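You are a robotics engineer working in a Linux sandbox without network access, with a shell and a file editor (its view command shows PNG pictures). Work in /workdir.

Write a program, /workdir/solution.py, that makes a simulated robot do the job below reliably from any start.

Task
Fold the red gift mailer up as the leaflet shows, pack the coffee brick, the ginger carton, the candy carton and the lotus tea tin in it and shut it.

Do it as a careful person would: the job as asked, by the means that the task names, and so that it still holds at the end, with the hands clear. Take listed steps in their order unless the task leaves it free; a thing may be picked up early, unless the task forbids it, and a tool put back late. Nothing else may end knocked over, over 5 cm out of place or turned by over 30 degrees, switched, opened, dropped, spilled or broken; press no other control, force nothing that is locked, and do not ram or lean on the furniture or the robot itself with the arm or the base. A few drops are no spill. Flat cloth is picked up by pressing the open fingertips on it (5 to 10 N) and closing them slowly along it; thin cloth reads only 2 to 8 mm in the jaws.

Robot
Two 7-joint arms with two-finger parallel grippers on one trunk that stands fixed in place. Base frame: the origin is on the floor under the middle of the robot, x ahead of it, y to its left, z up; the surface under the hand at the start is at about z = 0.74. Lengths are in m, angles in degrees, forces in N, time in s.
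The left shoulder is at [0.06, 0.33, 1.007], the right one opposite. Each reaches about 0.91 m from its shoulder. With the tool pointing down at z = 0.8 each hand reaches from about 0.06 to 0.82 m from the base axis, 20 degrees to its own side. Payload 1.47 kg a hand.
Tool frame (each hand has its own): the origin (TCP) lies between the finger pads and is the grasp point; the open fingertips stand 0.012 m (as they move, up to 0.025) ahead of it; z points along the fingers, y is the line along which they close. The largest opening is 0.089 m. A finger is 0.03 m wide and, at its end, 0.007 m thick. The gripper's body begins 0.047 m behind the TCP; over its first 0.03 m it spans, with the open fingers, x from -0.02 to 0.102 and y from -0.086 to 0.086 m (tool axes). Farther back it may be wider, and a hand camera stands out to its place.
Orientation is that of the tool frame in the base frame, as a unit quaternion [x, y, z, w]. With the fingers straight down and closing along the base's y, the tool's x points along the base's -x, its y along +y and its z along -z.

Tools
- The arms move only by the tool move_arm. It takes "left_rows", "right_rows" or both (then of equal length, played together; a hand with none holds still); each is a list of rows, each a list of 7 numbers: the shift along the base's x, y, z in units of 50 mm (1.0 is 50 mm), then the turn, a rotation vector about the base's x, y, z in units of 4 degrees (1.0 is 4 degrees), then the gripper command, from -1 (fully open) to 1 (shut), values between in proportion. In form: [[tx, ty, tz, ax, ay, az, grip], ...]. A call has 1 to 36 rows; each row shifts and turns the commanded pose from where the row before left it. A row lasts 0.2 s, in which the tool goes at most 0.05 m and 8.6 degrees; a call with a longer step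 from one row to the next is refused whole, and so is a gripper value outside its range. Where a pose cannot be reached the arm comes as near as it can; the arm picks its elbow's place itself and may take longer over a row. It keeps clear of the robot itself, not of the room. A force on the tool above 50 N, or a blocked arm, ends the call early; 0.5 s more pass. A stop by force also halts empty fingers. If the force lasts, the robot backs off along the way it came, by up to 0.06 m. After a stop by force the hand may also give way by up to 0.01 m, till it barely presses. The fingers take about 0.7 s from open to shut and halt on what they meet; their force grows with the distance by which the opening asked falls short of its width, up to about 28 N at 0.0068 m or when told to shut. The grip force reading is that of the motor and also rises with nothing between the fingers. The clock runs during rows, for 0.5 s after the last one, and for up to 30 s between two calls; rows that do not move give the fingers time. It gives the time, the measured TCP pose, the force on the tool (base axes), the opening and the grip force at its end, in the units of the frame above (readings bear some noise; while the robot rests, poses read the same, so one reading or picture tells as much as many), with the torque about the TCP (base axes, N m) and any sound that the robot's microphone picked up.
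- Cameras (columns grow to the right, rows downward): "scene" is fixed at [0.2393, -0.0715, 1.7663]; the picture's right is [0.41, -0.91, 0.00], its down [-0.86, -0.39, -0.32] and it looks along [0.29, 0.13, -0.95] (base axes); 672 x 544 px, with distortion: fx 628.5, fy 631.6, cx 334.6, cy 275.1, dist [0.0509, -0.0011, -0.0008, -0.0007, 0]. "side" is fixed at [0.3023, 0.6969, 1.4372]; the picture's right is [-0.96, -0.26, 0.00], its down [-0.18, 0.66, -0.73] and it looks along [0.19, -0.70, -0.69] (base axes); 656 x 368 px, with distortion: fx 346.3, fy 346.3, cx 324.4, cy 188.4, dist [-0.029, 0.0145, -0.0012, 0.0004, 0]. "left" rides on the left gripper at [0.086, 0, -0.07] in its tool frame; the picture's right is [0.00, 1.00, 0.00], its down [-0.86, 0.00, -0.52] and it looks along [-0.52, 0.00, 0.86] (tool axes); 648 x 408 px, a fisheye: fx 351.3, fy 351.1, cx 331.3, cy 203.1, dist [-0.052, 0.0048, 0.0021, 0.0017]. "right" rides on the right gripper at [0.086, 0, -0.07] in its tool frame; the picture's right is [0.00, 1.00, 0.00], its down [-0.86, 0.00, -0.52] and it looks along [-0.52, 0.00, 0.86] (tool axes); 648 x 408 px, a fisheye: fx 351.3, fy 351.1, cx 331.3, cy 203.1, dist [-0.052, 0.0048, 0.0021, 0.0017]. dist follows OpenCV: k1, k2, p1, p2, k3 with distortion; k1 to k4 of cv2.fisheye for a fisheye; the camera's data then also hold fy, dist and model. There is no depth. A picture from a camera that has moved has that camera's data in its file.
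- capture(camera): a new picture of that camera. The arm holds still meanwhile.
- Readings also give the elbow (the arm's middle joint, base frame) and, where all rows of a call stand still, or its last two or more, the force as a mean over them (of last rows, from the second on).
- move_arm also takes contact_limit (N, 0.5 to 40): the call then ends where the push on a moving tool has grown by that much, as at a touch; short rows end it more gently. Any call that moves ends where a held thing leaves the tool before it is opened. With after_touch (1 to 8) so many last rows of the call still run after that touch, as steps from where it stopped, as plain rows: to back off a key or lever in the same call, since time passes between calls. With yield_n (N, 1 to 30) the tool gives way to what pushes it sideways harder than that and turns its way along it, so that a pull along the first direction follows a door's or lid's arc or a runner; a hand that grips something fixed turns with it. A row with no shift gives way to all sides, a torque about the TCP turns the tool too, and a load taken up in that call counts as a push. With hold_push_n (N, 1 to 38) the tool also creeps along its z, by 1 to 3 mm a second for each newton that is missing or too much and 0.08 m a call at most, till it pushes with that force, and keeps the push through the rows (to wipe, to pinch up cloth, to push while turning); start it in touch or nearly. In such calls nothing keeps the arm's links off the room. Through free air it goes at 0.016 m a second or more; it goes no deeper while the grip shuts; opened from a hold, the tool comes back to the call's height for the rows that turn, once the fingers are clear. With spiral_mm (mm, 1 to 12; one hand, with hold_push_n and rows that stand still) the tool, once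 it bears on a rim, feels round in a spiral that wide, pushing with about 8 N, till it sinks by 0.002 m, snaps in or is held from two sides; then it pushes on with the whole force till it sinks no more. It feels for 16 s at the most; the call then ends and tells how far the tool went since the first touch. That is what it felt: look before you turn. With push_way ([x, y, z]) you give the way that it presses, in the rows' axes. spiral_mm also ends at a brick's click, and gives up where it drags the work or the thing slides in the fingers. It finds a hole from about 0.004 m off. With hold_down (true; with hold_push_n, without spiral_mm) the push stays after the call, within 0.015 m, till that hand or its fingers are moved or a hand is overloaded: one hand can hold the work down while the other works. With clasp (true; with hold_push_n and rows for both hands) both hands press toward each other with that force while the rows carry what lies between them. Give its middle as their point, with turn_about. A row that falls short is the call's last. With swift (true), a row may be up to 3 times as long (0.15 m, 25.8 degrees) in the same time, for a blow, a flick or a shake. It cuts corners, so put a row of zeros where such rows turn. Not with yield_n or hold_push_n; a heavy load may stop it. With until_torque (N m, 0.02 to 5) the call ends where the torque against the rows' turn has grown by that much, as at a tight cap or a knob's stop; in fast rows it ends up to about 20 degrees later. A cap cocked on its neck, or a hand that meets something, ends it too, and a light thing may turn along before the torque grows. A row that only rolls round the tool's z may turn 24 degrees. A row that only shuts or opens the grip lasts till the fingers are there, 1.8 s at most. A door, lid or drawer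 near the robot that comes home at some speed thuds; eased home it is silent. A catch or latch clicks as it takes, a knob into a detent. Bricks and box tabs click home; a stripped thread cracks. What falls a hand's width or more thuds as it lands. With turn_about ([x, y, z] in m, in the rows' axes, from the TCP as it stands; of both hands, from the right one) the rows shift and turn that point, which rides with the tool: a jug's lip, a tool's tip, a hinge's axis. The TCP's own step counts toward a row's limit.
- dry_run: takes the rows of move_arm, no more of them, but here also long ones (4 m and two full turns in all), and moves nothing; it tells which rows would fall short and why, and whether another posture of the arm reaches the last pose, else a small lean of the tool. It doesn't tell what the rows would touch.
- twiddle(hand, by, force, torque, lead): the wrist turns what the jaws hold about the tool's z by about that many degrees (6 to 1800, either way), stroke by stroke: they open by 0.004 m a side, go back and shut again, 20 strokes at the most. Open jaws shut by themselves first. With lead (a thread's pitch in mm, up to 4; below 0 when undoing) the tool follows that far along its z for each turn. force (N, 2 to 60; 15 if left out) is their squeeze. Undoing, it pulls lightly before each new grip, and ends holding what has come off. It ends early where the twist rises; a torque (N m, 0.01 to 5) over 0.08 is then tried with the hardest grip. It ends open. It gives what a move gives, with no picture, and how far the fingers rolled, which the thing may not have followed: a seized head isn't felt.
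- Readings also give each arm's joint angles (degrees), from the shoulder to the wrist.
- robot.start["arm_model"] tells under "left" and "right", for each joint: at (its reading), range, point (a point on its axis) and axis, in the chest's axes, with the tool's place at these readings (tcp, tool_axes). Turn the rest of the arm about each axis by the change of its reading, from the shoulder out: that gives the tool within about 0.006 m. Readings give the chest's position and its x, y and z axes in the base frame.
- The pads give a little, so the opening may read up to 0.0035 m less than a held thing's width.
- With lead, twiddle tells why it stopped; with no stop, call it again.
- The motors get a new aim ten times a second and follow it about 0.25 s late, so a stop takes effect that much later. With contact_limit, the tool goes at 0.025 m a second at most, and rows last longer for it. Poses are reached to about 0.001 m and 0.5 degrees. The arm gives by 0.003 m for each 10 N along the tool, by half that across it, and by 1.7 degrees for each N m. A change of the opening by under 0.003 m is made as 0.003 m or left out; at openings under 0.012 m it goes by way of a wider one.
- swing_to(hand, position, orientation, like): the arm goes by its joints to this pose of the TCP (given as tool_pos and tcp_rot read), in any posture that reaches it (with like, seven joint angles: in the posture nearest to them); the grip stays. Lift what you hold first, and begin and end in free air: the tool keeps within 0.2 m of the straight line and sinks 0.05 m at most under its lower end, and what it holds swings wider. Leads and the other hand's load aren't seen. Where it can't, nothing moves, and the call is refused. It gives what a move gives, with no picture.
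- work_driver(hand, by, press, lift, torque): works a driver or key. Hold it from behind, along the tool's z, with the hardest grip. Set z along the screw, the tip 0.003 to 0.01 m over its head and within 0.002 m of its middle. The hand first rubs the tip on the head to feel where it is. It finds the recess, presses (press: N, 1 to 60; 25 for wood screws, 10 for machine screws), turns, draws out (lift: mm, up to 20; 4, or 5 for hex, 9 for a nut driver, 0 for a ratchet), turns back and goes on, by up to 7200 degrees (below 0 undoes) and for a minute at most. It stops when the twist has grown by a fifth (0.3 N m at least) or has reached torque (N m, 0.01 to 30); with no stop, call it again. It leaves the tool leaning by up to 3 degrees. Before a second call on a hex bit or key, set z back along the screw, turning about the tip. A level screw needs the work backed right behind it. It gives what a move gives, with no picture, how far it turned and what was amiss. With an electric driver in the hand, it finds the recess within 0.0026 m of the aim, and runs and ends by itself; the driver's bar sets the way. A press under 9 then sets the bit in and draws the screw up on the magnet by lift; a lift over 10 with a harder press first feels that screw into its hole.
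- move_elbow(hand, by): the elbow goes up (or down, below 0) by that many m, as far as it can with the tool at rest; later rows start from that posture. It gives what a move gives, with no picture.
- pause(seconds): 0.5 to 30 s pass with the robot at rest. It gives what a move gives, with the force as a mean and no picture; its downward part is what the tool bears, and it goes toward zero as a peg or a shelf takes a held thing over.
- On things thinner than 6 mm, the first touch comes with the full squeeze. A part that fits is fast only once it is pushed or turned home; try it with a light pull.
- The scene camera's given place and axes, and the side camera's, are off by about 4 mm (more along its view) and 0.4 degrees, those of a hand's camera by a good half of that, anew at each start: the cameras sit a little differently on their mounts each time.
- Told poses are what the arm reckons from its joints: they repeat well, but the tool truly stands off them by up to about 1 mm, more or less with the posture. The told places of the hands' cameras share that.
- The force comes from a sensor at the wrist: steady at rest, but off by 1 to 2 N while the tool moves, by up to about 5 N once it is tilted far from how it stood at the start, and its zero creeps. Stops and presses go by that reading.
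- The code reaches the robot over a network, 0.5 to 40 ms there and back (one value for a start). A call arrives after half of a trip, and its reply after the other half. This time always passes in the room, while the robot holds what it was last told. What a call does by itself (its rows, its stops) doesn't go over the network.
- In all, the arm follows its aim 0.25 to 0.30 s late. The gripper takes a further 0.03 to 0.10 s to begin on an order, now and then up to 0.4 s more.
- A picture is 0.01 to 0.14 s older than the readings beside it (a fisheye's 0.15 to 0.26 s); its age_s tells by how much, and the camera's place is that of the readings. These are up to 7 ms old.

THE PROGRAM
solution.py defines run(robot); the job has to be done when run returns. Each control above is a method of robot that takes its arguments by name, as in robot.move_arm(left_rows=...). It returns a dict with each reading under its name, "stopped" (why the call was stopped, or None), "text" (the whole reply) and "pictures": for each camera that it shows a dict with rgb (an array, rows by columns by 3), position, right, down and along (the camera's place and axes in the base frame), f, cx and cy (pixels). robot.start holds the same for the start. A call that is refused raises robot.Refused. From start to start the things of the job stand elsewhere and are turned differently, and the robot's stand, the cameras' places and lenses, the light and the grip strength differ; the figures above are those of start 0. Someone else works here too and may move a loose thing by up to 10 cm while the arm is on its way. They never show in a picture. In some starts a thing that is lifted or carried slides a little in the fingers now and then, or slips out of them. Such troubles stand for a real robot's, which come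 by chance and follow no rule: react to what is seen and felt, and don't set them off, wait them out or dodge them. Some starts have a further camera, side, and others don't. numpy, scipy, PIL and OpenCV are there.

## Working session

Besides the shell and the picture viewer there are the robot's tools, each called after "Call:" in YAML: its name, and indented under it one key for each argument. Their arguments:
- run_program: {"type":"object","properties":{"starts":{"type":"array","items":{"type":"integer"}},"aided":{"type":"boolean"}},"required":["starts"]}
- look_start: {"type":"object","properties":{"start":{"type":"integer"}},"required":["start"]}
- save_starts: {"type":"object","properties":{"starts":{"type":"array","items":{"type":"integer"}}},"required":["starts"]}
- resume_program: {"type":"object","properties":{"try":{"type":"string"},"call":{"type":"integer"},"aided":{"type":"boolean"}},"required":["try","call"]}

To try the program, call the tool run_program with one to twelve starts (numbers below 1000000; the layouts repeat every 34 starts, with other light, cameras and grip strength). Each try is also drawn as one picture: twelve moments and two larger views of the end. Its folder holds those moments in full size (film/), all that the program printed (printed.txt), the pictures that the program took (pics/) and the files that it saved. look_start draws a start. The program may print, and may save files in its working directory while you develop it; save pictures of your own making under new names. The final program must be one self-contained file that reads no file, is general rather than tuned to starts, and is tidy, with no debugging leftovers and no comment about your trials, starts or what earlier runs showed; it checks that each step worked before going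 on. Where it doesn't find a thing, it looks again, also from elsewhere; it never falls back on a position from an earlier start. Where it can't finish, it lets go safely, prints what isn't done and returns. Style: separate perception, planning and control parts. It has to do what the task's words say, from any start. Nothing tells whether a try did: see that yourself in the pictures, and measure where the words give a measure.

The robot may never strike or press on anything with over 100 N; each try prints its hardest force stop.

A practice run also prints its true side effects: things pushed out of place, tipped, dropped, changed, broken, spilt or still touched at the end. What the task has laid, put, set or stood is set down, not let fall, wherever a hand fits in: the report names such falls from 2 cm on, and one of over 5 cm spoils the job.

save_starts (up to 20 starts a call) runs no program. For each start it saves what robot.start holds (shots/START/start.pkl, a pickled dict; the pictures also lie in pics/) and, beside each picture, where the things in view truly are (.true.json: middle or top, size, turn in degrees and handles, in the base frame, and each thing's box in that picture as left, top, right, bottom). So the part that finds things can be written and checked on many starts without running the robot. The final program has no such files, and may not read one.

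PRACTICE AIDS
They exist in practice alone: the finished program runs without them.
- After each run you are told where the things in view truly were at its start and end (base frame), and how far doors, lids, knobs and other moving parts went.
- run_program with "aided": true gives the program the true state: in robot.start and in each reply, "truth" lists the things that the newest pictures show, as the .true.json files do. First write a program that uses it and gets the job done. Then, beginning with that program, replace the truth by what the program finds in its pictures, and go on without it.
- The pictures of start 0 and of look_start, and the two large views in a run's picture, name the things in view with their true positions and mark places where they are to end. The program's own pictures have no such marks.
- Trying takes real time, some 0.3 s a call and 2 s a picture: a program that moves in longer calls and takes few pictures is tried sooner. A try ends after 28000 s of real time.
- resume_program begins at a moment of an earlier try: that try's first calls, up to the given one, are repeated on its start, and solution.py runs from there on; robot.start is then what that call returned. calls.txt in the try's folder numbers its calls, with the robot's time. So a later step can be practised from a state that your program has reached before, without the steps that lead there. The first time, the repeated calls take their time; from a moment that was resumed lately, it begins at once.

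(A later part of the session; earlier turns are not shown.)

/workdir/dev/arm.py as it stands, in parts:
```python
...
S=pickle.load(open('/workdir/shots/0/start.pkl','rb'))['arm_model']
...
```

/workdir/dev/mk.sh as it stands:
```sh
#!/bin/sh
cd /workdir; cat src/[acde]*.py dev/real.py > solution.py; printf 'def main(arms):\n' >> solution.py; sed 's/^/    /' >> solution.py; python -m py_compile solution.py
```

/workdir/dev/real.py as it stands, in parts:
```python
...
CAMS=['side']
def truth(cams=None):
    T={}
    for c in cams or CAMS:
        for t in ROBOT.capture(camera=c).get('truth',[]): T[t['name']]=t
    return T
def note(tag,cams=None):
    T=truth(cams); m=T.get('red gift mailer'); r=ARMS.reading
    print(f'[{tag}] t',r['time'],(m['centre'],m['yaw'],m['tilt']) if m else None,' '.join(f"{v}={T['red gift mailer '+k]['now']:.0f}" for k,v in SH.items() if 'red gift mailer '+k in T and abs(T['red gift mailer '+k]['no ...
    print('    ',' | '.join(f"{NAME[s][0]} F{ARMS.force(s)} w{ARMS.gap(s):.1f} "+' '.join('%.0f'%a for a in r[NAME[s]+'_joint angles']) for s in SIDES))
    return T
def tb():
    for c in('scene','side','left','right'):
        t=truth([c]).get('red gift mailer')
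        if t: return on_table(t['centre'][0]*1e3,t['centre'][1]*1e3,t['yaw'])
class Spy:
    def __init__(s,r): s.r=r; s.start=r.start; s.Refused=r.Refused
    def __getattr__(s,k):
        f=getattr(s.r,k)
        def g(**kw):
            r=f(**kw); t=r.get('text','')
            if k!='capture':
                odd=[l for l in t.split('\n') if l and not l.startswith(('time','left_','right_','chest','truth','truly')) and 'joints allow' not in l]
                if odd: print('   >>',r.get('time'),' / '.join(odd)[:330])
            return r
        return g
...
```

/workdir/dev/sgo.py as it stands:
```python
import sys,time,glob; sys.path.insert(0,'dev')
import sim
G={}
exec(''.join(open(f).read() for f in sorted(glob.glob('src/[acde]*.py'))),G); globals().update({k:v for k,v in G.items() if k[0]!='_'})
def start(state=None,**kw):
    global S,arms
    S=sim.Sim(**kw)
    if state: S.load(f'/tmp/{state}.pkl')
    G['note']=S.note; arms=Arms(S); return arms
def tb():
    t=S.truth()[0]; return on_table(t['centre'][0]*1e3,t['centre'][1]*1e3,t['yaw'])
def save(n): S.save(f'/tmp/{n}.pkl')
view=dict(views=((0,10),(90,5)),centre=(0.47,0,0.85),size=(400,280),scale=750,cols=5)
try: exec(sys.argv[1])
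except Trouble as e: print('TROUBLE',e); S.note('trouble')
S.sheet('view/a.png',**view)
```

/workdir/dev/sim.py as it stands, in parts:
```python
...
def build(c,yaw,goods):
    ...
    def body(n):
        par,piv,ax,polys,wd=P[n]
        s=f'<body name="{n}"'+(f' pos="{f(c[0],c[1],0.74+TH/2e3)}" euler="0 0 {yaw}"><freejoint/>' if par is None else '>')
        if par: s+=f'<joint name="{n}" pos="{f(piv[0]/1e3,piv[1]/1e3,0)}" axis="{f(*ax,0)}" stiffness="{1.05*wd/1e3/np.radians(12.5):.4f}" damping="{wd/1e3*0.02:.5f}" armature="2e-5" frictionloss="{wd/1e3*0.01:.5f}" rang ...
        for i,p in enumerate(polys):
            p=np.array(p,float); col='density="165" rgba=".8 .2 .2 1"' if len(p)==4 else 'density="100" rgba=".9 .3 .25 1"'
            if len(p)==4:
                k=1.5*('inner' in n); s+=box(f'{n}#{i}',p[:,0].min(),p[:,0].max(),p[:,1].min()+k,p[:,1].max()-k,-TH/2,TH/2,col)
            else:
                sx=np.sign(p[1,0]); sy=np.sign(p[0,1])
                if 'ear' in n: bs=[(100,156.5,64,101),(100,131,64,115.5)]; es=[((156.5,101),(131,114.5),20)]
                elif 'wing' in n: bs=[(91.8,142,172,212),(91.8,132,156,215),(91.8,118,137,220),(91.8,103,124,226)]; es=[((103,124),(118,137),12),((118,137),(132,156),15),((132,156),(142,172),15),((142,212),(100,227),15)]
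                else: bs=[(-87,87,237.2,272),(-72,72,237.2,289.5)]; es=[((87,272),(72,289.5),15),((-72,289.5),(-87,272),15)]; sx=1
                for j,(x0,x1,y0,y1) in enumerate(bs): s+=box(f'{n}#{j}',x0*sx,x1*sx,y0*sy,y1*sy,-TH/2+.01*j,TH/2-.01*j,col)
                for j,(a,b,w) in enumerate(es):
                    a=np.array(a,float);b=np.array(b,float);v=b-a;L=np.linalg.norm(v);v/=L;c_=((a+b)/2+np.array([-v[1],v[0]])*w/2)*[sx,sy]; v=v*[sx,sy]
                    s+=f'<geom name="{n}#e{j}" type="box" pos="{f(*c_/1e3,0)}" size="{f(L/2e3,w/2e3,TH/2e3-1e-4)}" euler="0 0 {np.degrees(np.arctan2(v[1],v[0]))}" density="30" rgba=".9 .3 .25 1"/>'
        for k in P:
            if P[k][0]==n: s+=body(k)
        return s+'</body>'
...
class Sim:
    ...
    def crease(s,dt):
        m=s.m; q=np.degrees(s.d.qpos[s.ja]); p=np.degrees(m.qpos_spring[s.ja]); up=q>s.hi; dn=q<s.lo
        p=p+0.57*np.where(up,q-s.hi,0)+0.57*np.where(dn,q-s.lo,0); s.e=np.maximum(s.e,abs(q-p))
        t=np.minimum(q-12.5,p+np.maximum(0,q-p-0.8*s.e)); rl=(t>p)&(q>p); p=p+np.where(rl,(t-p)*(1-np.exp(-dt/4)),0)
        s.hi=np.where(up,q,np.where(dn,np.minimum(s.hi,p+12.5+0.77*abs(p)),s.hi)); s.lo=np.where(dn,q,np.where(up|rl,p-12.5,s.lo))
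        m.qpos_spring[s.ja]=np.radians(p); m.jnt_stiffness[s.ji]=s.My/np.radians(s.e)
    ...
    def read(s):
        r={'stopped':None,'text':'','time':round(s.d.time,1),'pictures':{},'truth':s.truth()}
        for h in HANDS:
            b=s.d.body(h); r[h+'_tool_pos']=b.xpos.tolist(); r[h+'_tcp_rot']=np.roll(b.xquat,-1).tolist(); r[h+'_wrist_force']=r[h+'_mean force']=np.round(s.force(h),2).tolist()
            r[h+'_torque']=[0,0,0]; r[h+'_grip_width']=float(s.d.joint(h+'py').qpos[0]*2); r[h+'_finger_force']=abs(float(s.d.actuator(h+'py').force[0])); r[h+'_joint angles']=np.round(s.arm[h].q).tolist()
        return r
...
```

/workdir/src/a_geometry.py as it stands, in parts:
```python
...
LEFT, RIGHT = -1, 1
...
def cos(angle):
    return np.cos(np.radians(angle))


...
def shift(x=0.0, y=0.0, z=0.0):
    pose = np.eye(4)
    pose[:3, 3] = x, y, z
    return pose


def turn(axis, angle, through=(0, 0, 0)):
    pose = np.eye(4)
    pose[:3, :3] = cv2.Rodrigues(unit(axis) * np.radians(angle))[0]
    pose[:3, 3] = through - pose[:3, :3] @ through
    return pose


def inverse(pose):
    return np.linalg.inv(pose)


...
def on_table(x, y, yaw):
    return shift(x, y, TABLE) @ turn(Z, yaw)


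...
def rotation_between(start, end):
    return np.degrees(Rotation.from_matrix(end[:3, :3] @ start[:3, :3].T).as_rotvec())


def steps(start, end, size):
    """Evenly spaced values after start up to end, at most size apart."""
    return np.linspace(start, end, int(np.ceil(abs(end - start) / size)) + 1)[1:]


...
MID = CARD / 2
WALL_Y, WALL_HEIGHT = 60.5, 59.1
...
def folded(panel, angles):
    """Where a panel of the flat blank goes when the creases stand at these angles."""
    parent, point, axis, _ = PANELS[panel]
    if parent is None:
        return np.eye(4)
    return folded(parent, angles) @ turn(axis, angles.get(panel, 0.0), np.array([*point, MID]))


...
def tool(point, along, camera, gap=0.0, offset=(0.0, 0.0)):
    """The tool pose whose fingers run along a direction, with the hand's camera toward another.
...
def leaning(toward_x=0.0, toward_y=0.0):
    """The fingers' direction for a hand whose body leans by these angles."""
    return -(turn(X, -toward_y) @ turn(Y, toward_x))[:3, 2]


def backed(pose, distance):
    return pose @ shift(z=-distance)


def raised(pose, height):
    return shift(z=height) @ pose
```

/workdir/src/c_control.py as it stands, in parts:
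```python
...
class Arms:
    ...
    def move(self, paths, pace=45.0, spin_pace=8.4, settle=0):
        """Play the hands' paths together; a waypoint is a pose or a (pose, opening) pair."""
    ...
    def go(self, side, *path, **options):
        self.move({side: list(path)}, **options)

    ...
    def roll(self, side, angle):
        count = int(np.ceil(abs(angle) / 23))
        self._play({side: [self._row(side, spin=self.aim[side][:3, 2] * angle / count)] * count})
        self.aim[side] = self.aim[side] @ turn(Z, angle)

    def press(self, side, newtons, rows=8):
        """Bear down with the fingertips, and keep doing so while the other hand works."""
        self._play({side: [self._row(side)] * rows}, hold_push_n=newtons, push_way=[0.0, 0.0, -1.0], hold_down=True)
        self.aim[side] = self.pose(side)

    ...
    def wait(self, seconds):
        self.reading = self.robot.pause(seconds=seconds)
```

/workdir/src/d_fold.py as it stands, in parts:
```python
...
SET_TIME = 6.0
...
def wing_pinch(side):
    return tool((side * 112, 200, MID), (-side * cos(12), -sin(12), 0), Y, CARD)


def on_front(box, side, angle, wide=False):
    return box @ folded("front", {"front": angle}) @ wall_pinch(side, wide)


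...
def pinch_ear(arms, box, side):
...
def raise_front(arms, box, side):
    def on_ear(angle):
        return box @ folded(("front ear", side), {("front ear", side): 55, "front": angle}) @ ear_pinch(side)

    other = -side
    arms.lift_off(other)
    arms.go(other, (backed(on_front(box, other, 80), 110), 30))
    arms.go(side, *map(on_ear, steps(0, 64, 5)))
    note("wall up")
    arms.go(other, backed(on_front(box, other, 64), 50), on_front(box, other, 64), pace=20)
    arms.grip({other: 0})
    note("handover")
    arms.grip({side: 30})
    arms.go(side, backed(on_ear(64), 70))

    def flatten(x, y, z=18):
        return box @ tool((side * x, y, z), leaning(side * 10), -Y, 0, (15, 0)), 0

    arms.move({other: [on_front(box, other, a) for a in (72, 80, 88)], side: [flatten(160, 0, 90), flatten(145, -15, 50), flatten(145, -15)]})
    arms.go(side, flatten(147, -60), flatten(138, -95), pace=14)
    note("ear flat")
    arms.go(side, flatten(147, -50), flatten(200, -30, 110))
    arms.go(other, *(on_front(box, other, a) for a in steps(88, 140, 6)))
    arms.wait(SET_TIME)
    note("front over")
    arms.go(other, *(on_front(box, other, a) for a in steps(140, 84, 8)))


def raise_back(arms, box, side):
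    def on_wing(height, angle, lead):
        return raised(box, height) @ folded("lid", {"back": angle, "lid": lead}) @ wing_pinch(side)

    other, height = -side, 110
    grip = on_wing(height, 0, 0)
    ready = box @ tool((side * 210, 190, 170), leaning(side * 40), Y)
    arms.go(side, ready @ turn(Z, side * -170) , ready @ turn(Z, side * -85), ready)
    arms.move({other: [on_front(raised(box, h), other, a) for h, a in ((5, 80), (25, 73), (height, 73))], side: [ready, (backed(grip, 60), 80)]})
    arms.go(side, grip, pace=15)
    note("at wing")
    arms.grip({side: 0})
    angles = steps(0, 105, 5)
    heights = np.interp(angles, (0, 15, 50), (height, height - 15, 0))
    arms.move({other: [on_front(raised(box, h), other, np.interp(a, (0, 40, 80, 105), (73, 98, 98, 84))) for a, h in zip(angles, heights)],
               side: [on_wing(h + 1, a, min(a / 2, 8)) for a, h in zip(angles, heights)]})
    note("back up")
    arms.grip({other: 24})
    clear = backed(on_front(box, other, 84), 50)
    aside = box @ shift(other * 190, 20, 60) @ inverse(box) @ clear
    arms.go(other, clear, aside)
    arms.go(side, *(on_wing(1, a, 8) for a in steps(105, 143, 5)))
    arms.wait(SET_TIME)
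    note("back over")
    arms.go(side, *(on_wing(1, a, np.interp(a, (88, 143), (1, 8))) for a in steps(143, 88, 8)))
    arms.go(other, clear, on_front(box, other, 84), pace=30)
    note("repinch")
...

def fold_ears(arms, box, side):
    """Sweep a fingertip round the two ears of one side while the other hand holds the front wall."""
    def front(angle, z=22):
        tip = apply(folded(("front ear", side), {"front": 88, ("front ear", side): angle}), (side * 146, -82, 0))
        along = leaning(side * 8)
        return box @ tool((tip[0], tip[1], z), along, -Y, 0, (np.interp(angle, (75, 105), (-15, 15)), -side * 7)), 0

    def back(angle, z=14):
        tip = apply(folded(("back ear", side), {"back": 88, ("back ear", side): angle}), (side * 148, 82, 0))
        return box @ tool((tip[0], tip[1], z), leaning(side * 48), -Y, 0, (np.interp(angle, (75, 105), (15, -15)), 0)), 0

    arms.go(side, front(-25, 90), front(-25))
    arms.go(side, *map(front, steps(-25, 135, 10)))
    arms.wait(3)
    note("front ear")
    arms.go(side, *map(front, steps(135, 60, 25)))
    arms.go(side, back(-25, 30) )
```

```bash
cd /workdir && cat runs/028_start0/calls.txt | tr '\n' ';'; python - <<'EOF'
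s=open('src/d_fold.py').read()
s=s.replace("((5, 80), (25, 73), (height, 73))","((3, 70), (20, 54), (height, 52))").replace("(73, 98, 98, 84)","(52, 98, 98, 82)").replace("on_front(box, other, 84)","on_front(box, other, 82)")
s=s.replace("flatten(138, -95)","flatten(145, -82)")
s=s.replace("    arms.go(side, grip, pace=15)\n","    note('lifted')\n    arms.go(side, grip, pace=15)\n")
open('src/d_fold.py','w').write(s)
EOF
dev/mk.sh <<'EOF'
CAMS.append('scene')
box=on_table(429.5,37,-93)
raise_back(arms,box,RIGHT)
EOF
```

```text
1 0.0 s capture;2 2.3 s move_arm;3 4.2 s move_arm;4 5.8 s move_arm;5 7.9 s move_arm;6 9.1 s move_arm;7 10.2 s move_arm;8 11.3 s move_arm;9 12.5 s move_arm;10 13.6 s move_arm;11 14.8 s move_arm;12 15.9 s move_arm;13 17.0 s move_arm;14 18.2 s move_arm;15 23.1 s move_arm;16 24.3 s move_arm;17 24.3 s capture;18 25.4 s move_arm;19 28.2 s move_arm;20 29.3 s move_arm;21 30.4 s move_arm;22 33.2 s move_arm;23 36.4 s move_arm;24 36.4 s capture;25 38.4 s move_arm;26 39.7 s move_arm;27 39.7 s capture;28 41.6 s move_arm;29 42.5 s move_arm;30 45.5 s move_arm;31 47.5 s move_arm;32 47.5 s capture;33 49.0 s move_arm;34 51.4 s move_arm;35 57.9 s pause;36 57.9 s capture;37 59.8 s move_arm;38 65.8 s move_arm;39 69.1 s move_arm;40 70.4 s move_arm;41 70.4 s capture;42 72.2 s move_arm;43 76.9 s move_arm;44 76.9 s capture;45 79.7 s move_arm;46 81.7 s move_arm;47 83.8 s move_arm;48 90.3 s pause;49 90.3 s capture;50 93.7 s move_arm;51 96.0 s move_arm;52 96.0 s capture;53 97.3 s move_arm;54 98.7 s move_arm;55 99.6 s move_arm;56 99.6 s capture;
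```

Call:
resume_program:
  try: "028_start0"
  call: 37
  aided: true

```text
start 0: the program ran to its end; ended at 98 s after 26 calls; force stops 0; side effects: tet box front is still touched; picture: runs/029_start0/film.png
truly, at the start (base frame, m): red gift mailer middle [0.429, 0.037, 0.741], turned -93.0 degrees; coffee brick middle [0.416, 0.361, 0.753], turned -22.0 degrees; red gift mailer inside top [0.433, 0.037, 0.743], turned -93.0 degrees; ginger carton middle [0.571, 0.282, 0.752], turned -132.0 degrees; candy carton middle [0.409, -0.353, 0.751], turned 60.0 degrees; lotus tea tin middle [0.6, -0.232, 0.753], turned 126.0 degrees; red gift mailer right inner wall middle [0.419, -0.161, 0.741], turned to 0.0 degrees (shut 90.0, open 0.0); red gift mailer right wall top middle [0.421, -0.129, 0.741], turned to 0.0 degrees (shut 90.0, open 0.0); red gift mailer right outer wall middle [0.422, -0.096, 0.741], turned to -0.0 degrees (shut 90.0, open 0.0); red gift mailer right front ear middle [0.334, -0.086, 0.741], turned to -0.0 degrees (shut 90.0, open 0.0); red gift mailer right back ear middle [0.511, -0.094, 0.741], turned to 0.0 degrees (shut 90.0, open 0.0); red gift mailer left wall top middle [0.437, 0.202, 0.741], turned to 0.0 degrees (shut 90.0, open 0.0); red gift mailer left inner wall middle [0.438, 0.235, 0.741], turned to 0.0 degrees (shut 90.0, open 0.0); red gift mailer left outer wall middle [0.435, 0.17, 0.741], turned to -0.0 degrees (shut 90.0, open 0.0); red gift mailer left front ear middle [0.346, 0.168, 0.741], turned to -0.0 degrees (shut 90.0, open 0.0); red gift mailer left back ear middle [0.524, 0.159, 0.741], turned to 0.0 degrees (shut 90.0, open 0.0)
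truly, at the end (base frame, m): red gift mailer middle [0.43, 0.038, 0.742], turned -93.0 degrees; coffee brick middle [0.416, 0.361, 0.753], turned -22.0 degrees; red gift mailer inside top [0.434, 0.038, 0.743], turned -93.0 degrees; ginger carton middle [0.571, 0.282, 0.752], turned -132.0 degrees; candy carton middle [0.409, -0.353, 0.751], turned 60.0 degrees; lotus tea tin middle [0.6, -0.232, 0.753], turned 126.0 degrees; red gift mailer front wall middle [0.365, 0.041, 0.771], turned to 82.1 degrees (shut 90.0, open 0.0); red gift mailer left front ear middle [0.371, 0.168, 0.77], turned to -1.0 degrees (shut 90.0, open 0.0); red gift mailer left outer wall middle [0.436, 0.171, 0.742], turned to 0.0 degrees (shut 90.0, open 0.0); red gift mailer right front ear middle [0.352, -0.084, 0.769], turned to -16.2 degrees (shut 90.0, open 0.0); red gift mailer left wall top middle [0.438, 0.204, 0.742], turned to 0.0 degrees (shut 90.0, open 0.0); red gift mailer right inner wall middle [0.42, -0.16, 0.743], turned to 0.0 degrees (shut 90.0, open 0.0); red gift mailer back wall middle [0.52, 0.034, 0.742], turned to 0.0 degrees (shut 90.0, open 0.0); red gift mailer right wall top middle [0.422, -0.128, 0.742], turned to 0.0 degrees (shut 90.0, open 0.0); red gift mailer right back ear middle [0.512, -0.093, 0.742], turned to 0.7 degrees (shut 90.0, open 0.0); red gift mailer right outer wall middle [0.423, -0.095, 0.742], turned to 0.6 degrees (shut 90.0, open 0.0)
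truly, parts that move: red gift mailer right inner wall turns from 90 (shut) to 0 (open) degrees: 0 at the start, 0 to 0 on the way, 0 at the end; red gift mailer right wall top turns from 90 (shut) to 0 (open) degrees: 0 at the start, 0 to 0 on the way, 0 at the end; red gift mailer right outer wall turns from 90 (shut) to 0 (open) degrees: -0 at the start, -0 to 0.7 on the way, 0.6 at the end; red gift mailer right front ear turns from 90 (shut) to 0 (open) degrees: -0 at the start, -46.5 to 54.6 on the way, -16.2 at the end; red gift mailer right back ear turns from 90 (shut) to 0 (open) degrees: 0 at the start, 0 to 0.7 on the way, 0.7 at the end; red gift mailer left wall top turns from 90 (shut) to 0 (open) degrees: 0 at the start, 0 to 0 on the way, 0 at the end; red gift mailer left inner wall turns from 90 (shut) to 0 (open) degrees: 0 at the start, 0 to 0 on the way, -0 at the end; red gift mailer left outer wall turns from 90 (shut) to 0 (open) degrees: -0 at the start, -0 to 0.1 on the way, 0 at the end
[lifted] t 68.7 ([0.429, 0.038, 0.841], -93.0, 10) F=42 rf=-16
     l F[ 0.2 -0.4 -0.9] w2.9 2 -38 58 165 2 15 145 | r F[ 0.2  0.8 -0.1] w80.0 141 -73 -132 79 38 78 -35
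[at wing] t 70.0 ([0.428, 0.039, 0.838], -93.0, 12) F=40 rf=-16
     l F[ 0.1 -0.1 -1. ] w2.9 2 -38 58 165 2 15 145 | r F[0.2 1.1 0.1] w80.0 144 -72 -129 85 41 70 -37
[back up] t 76.5 ([0.431, 0.038, 0.742], -93.0, 0) F=82 rf=-16
     l F[ 0.5 -0.2  0.8] w2.9 2 4 38 148 -18 23 144 | r F[ 0.   0.8 -0.2] w0.0 99 -75 -100 152 29 14 -147
[back over] t 88.5 ([0.431, 0.038, 0.742], -93.0, 0) F=78 rf=-16
     l F[ 0.1 -0.2 -0. ] w24.0 -0 -29 14 156 8 45 95 | r F[-0.1  0.8 -0.2] w0.0 87 -94 -129 164 -20 2 -170
[repinch] t 94.2 ([0.431, 0.038, 0.742], -93.0, 0) F=78 rf=-16
     l F[-0.3  0.1  0.6] w24.0 -1 4 42 148 -20 24 145 | r F[ 0.3  0.8 -0.3] w0.0 105 -79 -102 139 5 23 -101
[back free] t 97.6 ([0.43, 0.038, 0.742], -93.0, 0) F=82 rf=-16
     l F[ 0.2 -0.1  0.1] w2.9 -1 4 42 148 -19 24 145 | r F[ 0.1  0.8 -0.1] w30.1 95 -77 -101 139 4 33 -101
```

```bash
cd /workdir && python - <<'EOF'
s=open('dev/sim.py').read()
s=s.replace('density="165"','density="290"').replace('density="100"','density="170"').replace('density="30"','density="50"')
s=s.replace("t=np.minimum(q-12.5,p+np.maximum(0,q-p-0.8*s.e)); rl=(t>p)&(q>p)","t=0.61*(q-7.7); rl=(t>p)&(q>12.5)")
open('dev/sim.py','w').write(s)
s=open('src/d_fold.py').read()
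i=s.index("def raise_back"); j=s.index("def fold_ears")
s=s[:i]+'''def tipped(box, height, angle):
    """The mailer lifted by its front crease, with the floor sloping up toward the back by an angle."""
    return raised(box, height) @ turn(X, angle, np.array([0, -WALL_Y, MID]))


def raise_back(arms, eyes, box, goal, side):
    """Let the blank hang by its front wall, take a wing and fold the back wall while setting it down at the goal."""
    def on_wing(where, angle, lead):
        return where @ folded("lid", {"back": angle, "lid": lead}) @ wing_pinch(side)

    other, height, held = -side, 190, 60
    ready = box @ tool((side * 230, 170, 170), leaning(side * 45), Y)
    arms.go(side, ready @ turn(Z, side * -170), ready @ turn(Z, side * -85), ready)
    arms.move({other: [on_front(raised(box, h), other, a) for h, a in ((3, 70), (20, held), (height, held))],
               side: [ready, (backed(on_wing(tipped(box, height, -18), 0, 0), 70), 80)]})
    slope = eyes.slope(box, height, held)
    grip = on_wing(tipped(box, height, slope), 0, -2)
    arms.go(side, backed(grip, 55), grip, pace=20)
    note("at wing")
    arms.grip({side: 0})
    paths = {side: [], other: []}
    for angle in steps(0, 100, 5):
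        share = min(1.0, (1 - cos(angle)) / 0.5)
        where = blend(box, goal, share)
        lift = np.interp(angle, (0, 15, 65), (height, height - 30, 0))
        paths[other].append(on_front(raised(where, lift), other, np.interp(angle, (0, 40, 80, 100), (held, 98, 98, 84))))
        paths[side].append(on_wing(tipped(where, lift + 1, slope * max(0, 1 - angle / 35)), angle, min(angle / 2, 8)))
    arms.move(paths)
    note("back up")
    arms.grip({other: 24})
    clear = backed(on_front(goal, other, 82), 50)
    arms.go(other, clear, goal @ shift(other * 190, 20, 60) @ inverse(goal) @ clear)
    arms.go(side, *(on_wing(raised(goal, 1), a, 8) for a in steps(100, 145, 5)))
    arms.wait(SET_TIME)
    note("back over")
    arms.go(side, *(on_wing(goal, a, np.interp(a, (88, 145), (1, 8))) for a in steps(145, 88, 8)))
    arms.go(other, clear, on_front(goal, other, 82), pace=30)
    note("repinch")
    arms.grip({other: 0})
    arms.grip({side: 30})
    arms.move({side: [backed(arms.aim[side], 60)], other: [on_front(goal, other, 88)]})
    note("back free")


'''+s[j:]
open('src/d_fold.py','w').write(s)
s=open('src/a_geometry.py').read()
s=s.replace('''def steps(''','''def blend(start, end, share):
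    pose = turn(Z, 0)
    pose[:3, :3] = Rotation.from_rotvec(np.radians(rotation_between(start, end)) * share).as_matrix() @ start[:3, :3]
    pose[:3, 3] = start[:3, 3] + share * (end[:3, 3] - start[:3, 3])
    return pose


def steps(''').replace("    pose = turn(Z, 0)\n","    pose = np.eye(4)\n")
open('src/a_geometry.py','w').write(s)
s=open('dev/sgo.py').read()
s=s.replace("def save(n)","""class Eyes:
    def slope(s,box,height,held): return [t['now'] for t in S.truth() if t['name'].endswith('front wall')][0]-held
eyes=Eyes()
def save(n)""")
open('dev/sgo.py','w').write(s)
s=open('dev/real.py').read()
s=s.replace("class Spy:","""class Eyes:
    def slope(s,box,height,held): return note('hang',['side','scene'])['red gift mailer front wall']['now']-held
eyes=Eyes()
class Spy:""")
open('dev/real.py','w').write(s)
EOF
cat > /tmp/s1.py <<'EOF'
start(c=(0.43,0),angles=dict(rf=14)); box=tb(); arms.roll(LEFT,-170)
arms.go(LEFT,(box@tool((-45,-86,40),leaning(-20),Y),0)); arms.go(LEFT,box@tool((-45,-86,5),leaning(-20),Y),pace=10); arms.press(LEFT,16)
arms.go(RIGHT,box@tool((165,-86,50),leaning(14),-Y,60,(0,-30)))
pinch_ear(arms,box,RIGHT); raise_front(arms,box,RIGHT); save('front'); S.frames=[]; raise_back(arms,eyes,box,on_table(510,0,-90),RIGHT); save('back')
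EOF
python dev/sgo.py "$(cat /tmp/s1.py)" | tail -18
dev/mk.sh <<'EOF'
box=on_table(429.5,37,-93)
raise_back(arms,eyes,box,on_table(510,0,-90),RIGHT)
EOF
```

```text
[wall up] [0.4301, -0.0, 0.7416] -90.0 0 F=63 rf=55 lock [] gap 106
       l.padm-F:15.9, r.padm-rf:28.1, r.padp-rf:28.3
       L 10..40 -23..9 -20..32 122..154 -8..61 15..79 -156..141 | R 79..125 -90..-31 -108..-48 110..160 -81..-24 28..81 -139..-114 low 94
[handover] [0.4301, -0.0001, 0.7417] -90.0 0 F=63 rf=55 lock [] gap 100
       l.padm-F:27.9, l.padp-F:28.1, r.padm-rf:28.5, r.padp-rf:28.0
       L -51..18 -22..-12 32..105 141..154 -24..-2 7..43 141..169 | R 125 -90 -108 110 -25 81 -120
[ear flat] [0.4298, -0.0, 0.7419] -90.2 1 F=87 rf=-29 lock [] gap 86
       l.padm-F:28.7, l.padp-F:28.4, r.backm-rf:0.8, r.backp-rf:1.8, r.padm-rf:28.0, r.padp-rf:28.0
       L -63..-49 -29..-22 105..109 135..153 -8..42 7..41 105..158 | R 110..127 -90..-60 -108..-84 98..150 -74..-24 53..92 -121..-105 low 94
[front over] [0.4302, -0.0002, 0.7418] -90.1 0 F=139 rf=-2 lf=-2 lock [] gap 87
       l.padm-F:29.2, l.padp-F:27.7, r.backp-rf:1.4
       L -111..-63 -77..-29 109..110 76..135 42..69 41..125 86..105 | R 98..113 -61..-60 -95..-77 142..150 -73..-57 53..67 -122..-105
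TROUBLE the right hand fell short of a pose by 20 mm and 8 degrees
[trouble] [0.421, 0.0, 0.9001] -90.0 31 F=29 B=-2 rf=3 lock [] gap 100
       l.padm-F:29.1, l.padp-F:28.1, r.ok2p-table:90.1
       L -111..-19 -77..-62 66..109 76..149 46..82 33..125 82..108 | R 98..130 -98..-61 -115..-77 72..142 -57..14 58..80 -140..17 low 30
```

```bash
cd /workdir && sed -i 's/density="290"/density="225"/; s/density="170"/density="130"/; s/density="50"/density="40"/; s/np.minimum(s.hi,p+12.5+0.77\*abs(p))/p+12.5/' dev/sim.py && python dev/sgo.py "$(cat /tmp/s1.py)" | tail -n +13
```

```text
[at wing] [0.4246, 0.0, 0.9073] -90.0 23 F=37 B=-2 rf=3 lock [] gap 100
       l.padm-F:29.1, l.padp-F:28.1
       L -111..-19 -77..-62 66..109 76..149 46..82 33..125 82..108 | R 98..132 -97..-61 -110..-77 72..142 -57..11 58..80 -140..17 low 80
[back up] [0.5088, 0.0002, 0.7418] -90.3 0 F=84 B=97 L=11 rf=3 lock [] gap 100
       l.padm-F:30.7, l.padp-F:27.9, r.padm-rw:28.1, r.padp-rw:29.4
       L -82..-19 -70..-38 66..100 109..142 42..76 53..85 83..108 | R 105..132 -94..-84 -110..-99 81..129 -5..12 31..70 -114..-2 low 84
[back over] [0.5065, 0.0006, 0.7413] -89.5 0 F=77 B=140 L=14 rf=3 rb=-2 lb=-2 lock [] gap 100
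       l.padm-F:29.1, l.padp-F:26.9, r.padm-rw:27.5, r.padp-rw:30.6
       L -67..-62 -70..-51 73..96 122..138 55..76 64..69 66..86 | R 85..105 -105..-85 -121..-103 129..145 -38..-5 22..31 -152..-114 low 89
[repinch] [0.5064, 0.0004, 0.7417] -89.7 0 F=77 B=85 L=4 rf=3 lock [] gap 100
       r.padm-rw:27.8, r.padp-rw:30.4
       L -66..-61 -60..-50 73..100 125..138 55..70 58..64 66..89 | R 85..114 -105..-81 -121..-102 116..145 -38..2 23..40 -152..-99 low 108
[back free] [0.5099, 0.0026, 0.7416] -90.1 0 F=88 B=78 L=5 rf=3 lock [] gap 100
       l.padm-F:28.5, l.padp-F:27.9, r.padm-rw:27.7, r.padp-rw:28.4
       L -72..-66 -63..-60 99..100 119..125 70..72 58..68 84..86 | R 108..114 -81..-80 -103 114..116 1 40..48 -99
```

Call:
resume_program:
  try: "028_start0"
  call: 37
  aided: true

```text
start 0: the program ran to its end; ended at 98 s after 21 calls; force stops 0; side effects: tet box front is still touched; picture: runs/030_start0/film.png
truly, at the start (base frame, m): red gift mailer middle [0.429, 0.037, 0.741], turned -93.0 degrees; coffee brick middle [0.416, 0.361, 0.753], turned -22.0 degrees; red gift mailer inside top [0.433, 0.037, 0.743], turned -93.0 degrees; ginger carton middle [0.571, 0.282, 0.752], turned -132.0 degrees; candy carton middle [0.409, -0.353, 0.751], turned 60.0 degrees; lotus tea tin middle [0.6, -0.232, 0.753], turned 126.0 degrees; red gift mailer right inner wall middle [0.419, -0.161, 0.741], turned to 0.0 degrees (shut 90.0, open 0.0); red gift mailer right wall top middle [0.421, -0.129, 0.741], turned to 0.0 degrees (shut 90.0, open 0.0); red gift mailer right outer wall middle [0.422, -0.096, 0.741], turned to -0.0 degrees (shut 90.0, open 0.0); red gift mailer right front ear middle [0.334, -0.086, 0.741], turned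 to -0.0 degrees (shut 90.0, open 0.0); red gift mailer right back ear middle [0.511, -0.094, 0.741], turned to 0.0 degrees (shut 90.0, open 0.0); red gift mailer left wall top middle [0.437, 0.202, 0.741], turned to 0.0 degrees (shut 90.0, open 0.0); red gift mailer left inner wall middle [0.438, 0.235, 0.741], turned to 0.0 degrees (shut 90.0, open 0.0); red gift mailer left outer wall middle [0.435, 0.17, 0.741], turned to -0.0 degrees (shut 90.0, open 0.0); red gift mailer left front ear middle [0.346, 0.168, 0.741], turned to -0.0 degrees (shut 90.0, open 0.0); red gift mailer left back ear middle [0.524, 0.159, 0.741], turned to 0.0 degrees (shut 90.0, open 0.0)
truly, at the end (base frame, m): red gift mailer middle [0.501, 0.001, 0.741], turned -88.0 degrees; coffee brick middle [0.416, 0.361, 0.753], turned -22.0 degrees; red gift mailer inside top [0.505, 0.001, 0.743], turned -88.0 degrees; ginger carton middle [0.571, 0.282, 0.752], turned -132.0 degrees; candy carton middle [0.409, -0.353, 0.751], turned 60.0 degrees; lotus tea tin middle [0.596, -0.157, 0.753], turned 126.0 degrees; red gift mailer front wall middle [0.45, -0.001, 0.769], turned to 109.6 degrees (shut 90.0, open 0.0); red gift mailer right lid wing middle [0.578, -0.111, 0.859], turned to 1.3 degrees (shut 90.0, open 0.0); red gift mailer left front ear middle [0.446, 0.126, 0.768], turned to -1.0 degrees (shut 90.0, open 0.0); red gift mailer back wall middle [0.567, 0.002, 0.771], turned to 78.3 degrees (shut 90.0, open 0.0); red gift mailer left outer wall middle [0.497, 0.134, 0.742], turned to 0.5 degrees (shut 90.0, open 0.0); red gift mailer lid middle [0.575, 0.003, 0.858], turned to 9.4 degrees (shut 90.0, open 0.0); red gift mailer right back ear middle [0.571, -0.124, 0.769], turned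 to -0.8 degrees (shut 90.0, open 0.0); red gift mailer left back ear middle [0.564, 0.129, 0.769], turned to -1.3 degrees (shut 90.0, open 0.0); red gift mailer right front ear middle [0.446, -0.127, 0.771], turned to -16.2 degrees (shut 90.0, open 0.0); red gift mailer left wall top middle [0.496, 0.166, 0.742], turned to -0.0 degrees (shut 90.0, open 0.0)
truly, parts that move: red gift mailer right inner wall turns from 90 (shut) to 0 (open) degrees: 0 at the start, 0 to 0 on the way, 0 at the end; red gift mailer right wall top turns from 90 (shut) to 0 (open) degrees: 0 at the start, 0 to 0 on the way, 0 at the end; red gift mailer right outer wall turns from 90 (shut) to 0 (open) degrees: -0 at the start, -0 to 0.8 on the way, 0.5 at the end; red gift mailer right front ear turns from 90 (shut) to 0 (open) degrees: -0 at the start, -16.3 to -0 on the way, -16.2 at the end; red gift mailer right back ear turns from 90 (shut) to 0 (open) degrees: 0 at the start, -1.8 to 1.4 on the way, -0.8 at the end; red gift mailer left wall top turns from 90 (shut) to 0 (open) degrees: 0 at the start, 0 to 0 on the way, -0 at the end; red gift mailer left inner wall turns from 90 (shut) to 0 (open) degrees: 0 at the start, 0 to 0 on the way, 0 at the end; red gift mailer left outer wall turns from 90 (shut) to 0 (open) degrees: -0 at the start, -0 to 0.9 on the way, 0.5 at the end
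[hang] t 69.1 ([0.427, 0.039, 0.913], -93.0, 17) F=43 rf=-16
     l F[ 0.2  0.1 -1. ] w2.9 12 -40 39 153 5 38 132 | r F[-1.1 -0.6 10.5] w79.2 137 -75 -130 82 37 78 -19
[at wing] t 70.4 ([0.428, 0.039, 0.913], -93.0, 17) F=43 rf=-16
     l F[-0.1 -0.4 -0.8] w2.9 11 -40 39 153 5 38 132 | r F[ 0.2  0.7 -0.1] w80.0 140 -74 -127 88 41 69 -21
[back up] t 77.3 ([0.51, 0.001, 0.743], -90.0, 2) F=86 B=95 L=13
     l F[-3.1  2.8  2.4] w3.2 14 18 25 128 -20 33 144 | r F[ 3.3 -3.   0.7] w3.2 108 -74 -104 129 17 31 -131
[back over] t 90.1 ([0.5, 0.006, 0.741], -89.0, 0) F=80 L=19 rf=-16 rb=-2
     l F[ 0.1 -0.   0. ] w24.0 2 -12 15 142 1 42 106 | r F[-1.5 -0.2  4.7] w3.2 89 -99 -119 147 -21 20 -165
[repinch] t 94.6 ([0.501, 0.001, 0.742], -88.0, 0) F=104 B=80 L=9 rf=-16
     l F[0.8 1.5 8.7] w28.8 15 17 24 129 -24 31 148 | r F[ 0.9 -0.9 -0.6] w3.2 115 -77 -105 116 9 40 -104
[back free] t 98.0 ([0.501, 0.001, 0.741], -88.0, 0) F=110 B=78 L=9 rf=-16
     l F[0.7 1.7 7. ] w29.1 12 20 27 124 -17 37 141 | r F[ 0.2  1.  -0.1] w30.1 109 -75 -105 114 9 49 -104
```

```bash
cd /workdir && python - <<'EOF'
s=open('src/d_fold.py').read()
s=s.replace("other, height, held = -side, 190, 60","other, height, held = -side, 210, 60").replace("0, 0), 70), 80)]","0, 0), 70), 60)]")
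s=s.replace("(held, 98, 98, 84)","(held, 98, 98, 76)")
i=s.index("    arms.grip({other: 24})"); j=s.index("def fold_ears")
s=s[:i]+'''    def swing(a, b, lead):
        arms.go(side, *(on_wing(goal, v, lead) for v in steps(a, b, 8)))
    def look(tag, a):
        arms.grip({side: 70}); note(tag, ['side', 'scene']); arms.grip({side: 0})
    swing(100, 114, 10); arms.wait(4); note('114', ['side', 'scene']); swing(114, 62, 0); look('set1', 62)
    swing(62, 42, -6); swing(42, 114, 10); arms.wait(4); note('114', ['side', 'scene']); swing(114, 76, 0); look('set2', 76)
    swing(76, 56, -6); swing(56, 114, 10); arms.wait(4); swing(114, 84, 0); look('set3', 76)


'''+s[j:]
open('src/d_fold.py','w').write(s)
EOF
dev/mk.sh <<'EOF'
box=on_table(429.5,37,-93)
raise_back(arms,eyes,box,on_table(480,30,-90),RIGHT)
EOF
```

```text
(no output)
```

Call:
resume_program:
  try: "028_start0"
  call: 37
  aided: true

```text
start 0: the program ran to its end; ended at 116 s after 36 calls; force stops 0; side effects: tet box front is still touched; tet box right dust is still touched; picture: runs/031_start0/film.png
truly, at the start (base frame, m): red gift mailer middle [0.429, 0.037, 0.741], turned -93.0 degrees; coffee brick middle [0.416, 0.361, 0.753], turned -22.0 degrees; red gift mailer inside top [0.433, 0.037, 0.743], turned -93.0 degrees; ginger carton middle [0.571, 0.282, 0.752], turned -132.0 degrees; candy carton middle [0.409, -0.353, 0.751], turned 60.0 degrees; lotus tea tin middle [0.6, -0.232, 0.753], turned 126.0 degrees; red gift mailer right inner wall middle [0.419, -0.161, 0.741], turned to 0.0 degrees (shut 90.0, open 0.0); red gift mailer right wall top middle [0.421, -0.129, 0.741], turned to 0.0 degrees (shut 90.0, open 0.0); red gift mailer right outer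 wall middle [0.422, -0.096, 0.741], turned to -0.0 degrees (shut 90.0, open 0.0); red gift mailer right front ear middle [0.334, -0.086, 0.741], turned to -0.0 degrees (shut 90.0, open 0.0); red gift mailer right back ear middle [0.511, -0.094, 0.741], turned to 0.0 degrees (shut 90.0, open 0.0); red gift mailer left wall top middle [0.437, 0.202, 0.741], turned to 0.0 degrees (shut 90.0, open 0.0); red gift mailer left inner wall middle [0.438, 0.235, 0.741], turned to 0.0 degrees (shut 90.0, open 0.0); red gift mailer left outer wall middle [0.435, 0.17, 0.741], turned to -0.0 degrees (shut 90.0, open 0.0); red gift mailer left front ear middle [0.346, 0.168, 0.741], turned to -0.0 degrees (shut 90.0, open 0.0); red gift mailer left back ear middle [0.524, 0.159, 0.741], turned to 0.0 degrees (shut 90.0, open 0.0)
truly, at the end (base frame, m): red gift mailer middle [0.481, 0.031, 0.742], turned -90.0 degrees; coffee brick middle [0.416, 0.361, 0.753], turned -22.0 degrees; red gift mailer inside top [0.485, 0.031, 0.743], turned -90.0 degrees; ginger carton middle [0.571, 0.282, 0.752], turned -132.0 degrees; candy carton middle [0.409, -0.353, 0.751], turned 60.0 degrees; lotus tea tin middle [0.6, -0.232, 0.753], turned 126.0 degrees; red gift mailer right lid wing middle [0.554, -0.083, 0.86], turned to 0.1 degrees (shut 90.0, open 0.0); red gift mailer front wall middle [0.413, 0.032, 0.77], turned to 76.3 degrees (shut 90.0, open 0.0); red gift mailer left front ear middle [0.414, 0.159, 0.769], turned to -0.9 degrees (shut 90.0, open 0.0); red gift mailer right back ear middle [0.544, -0.096, 0.77], turned to 0.7 degrees (shut 90.0, open 0.0); red gift mailer left outer wall middle [0.481, 0.164, 0.742], turned to 0.7 degrees (shut 90.0, open 0.0); red gift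 mailer lid middle [0.554, 0.031, 0.859], turned to 2.1 degrees (shut 90.0, open 0.0); red gift mailer back wall middle [0.545, 0.031, 0.771], turned to 82.6 degrees (shut 90.0, open 0.0); red gift mailer tuck flap middle [0.562, 0.031, 0.943], turned to -0.2 degrees (shut 90.0, open 0.0); red gift mailer right front ear middle [0.405, -0.094, 0.767], turned to -16.3 degrees (shut 90.0, open 0.0); red gift mailer right outer wall middle [0.48, -0.102, 0.742], turned to 0.8 degrees (shut 90.0, open 0.0)
truly, parts that move: red gift mailer right inner wall turns from 90 (shut) to 0 (open) degrees: 0 at the start, 0 to 0 on the way, 0 at the end; red gift mailer right wall top turns from 90 (shut) to 0 (open) degrees: 0 at the start, 0 to 0 on the way, 0 at the end; red gift mailer right outer wall turns from 90 (shut) to 0 (open) degrees: -0 at the start, -0 to 0.9 on the way, 0.8 at the end; red gift mailer right front ear turns from 90 (shut) to 0 (open) degrees: -0 at the start, -16.3 to -0 on the way, -16.3 at the end; red gift mailer right back ear turns from 90 (shut) to 0 (open) degrees: 0 at the start, 0 to 0.7 on the way, 0.7 at the end; red gift mailer left wall top turns from 90 (shut) to 0 (open) degrees: 0 at the start, 0 to 0 on the way, -0 at the end; red gift mailer left inner wall turns from 90 (shut) to 0 (open) degrees: 0 at the start, 0 to 0 on the way, -0 at the end; red gift mailer left outer wall turns from 90 (shut) to 0 (open) degrees: -0 at the start, -0 to 0.8 on the way, 0.7 at the end
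[hang] t 69.2 ([0.427, 0.04, 0.933], -93.0, 17) F=43 rf=-16
     l F[-0.5 -0.1 -1. ] w2.9 12 -41 37 150 4 42 131 | r F[0.1 1.  0. ] w60.0 136 -73 -129 83 38 78 -18
[at wing] t 70.7 ([0.427, 0.04, 0.934], -93.0, 17) F=43 rf=-16
     l F[-0.3 -0.2 -0.9] w2.9 12 -41 37 150 4 42 131 | r F[ 0.2  1.  -0.1] w60.0 140 -71 -127 89 43 70 -20
[back up] t 77.7 ([0.481, 0.032, 0.743], -90.0, 2) F=78 B=95 L=13
     l F[-3.8  3.2  3.5] w2.9 18 9 20 143 -32 21 157 | r F[ 2.7 -1.9  1.1] w3.2 108 -75 -103 136 18 24 -132
[114] t 83.3 ([0.481, 0.032, 0.743], -90.0, 1) F=78 L=12 rf=-16
     l F[-3.4  3.2  2.8] w2.9 18 9 20 143 -32 21 157 | r F[ 2.7 -2.3  0.9] w3.2 102 -81 -105 145 11 17 -147
[set1] t 87.2 ([0.482, 0.032, 0.742], -90.0, 0) F=76 B=58 L=7 rf=-16
     l F[-0.2  0.1 -0.2] w2.9 18 9 20 143 -33 21 158 | r F[ 0.4  0.7 -0.1] w70.4 132 -69 -116 100 27 52 -89
[114] t 97.3 ([0.481, 0.031, 0.742], -90.0, 0) F=76 L=11 rf=-16
     l F[-1.8 -0.4  0.5] w3.2 18 9 20 142 -33 22 158 | r F[1.4 1.2 0.7] w3.2 102 -80 -104 145 14 17 -149
[set2] t 100.9 ([0.481, 0.031, 0.742], -90.0, 0) F=76 B=63 L=3 rf=-16
     l F[-0.2 -0.1 -0.4] w2.9 18 9 20 143 -33 21 158 | r F[ 0.4  0.8 -0.1] w69.6 124 -67 -111 113 27 44 -103
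[set3] t 114.4 ([0.481, 0.031, 0.742], -90.0, 0) F=76 B=70 L=3 rf=-16
     l F[-0.2 -0.1 -0.5] w2.9 18 9 20 143 -33 21 158 | r F[ 0.5  0.7 -0.1] w69.6 120 -67 -108 119 28 40 -112
```

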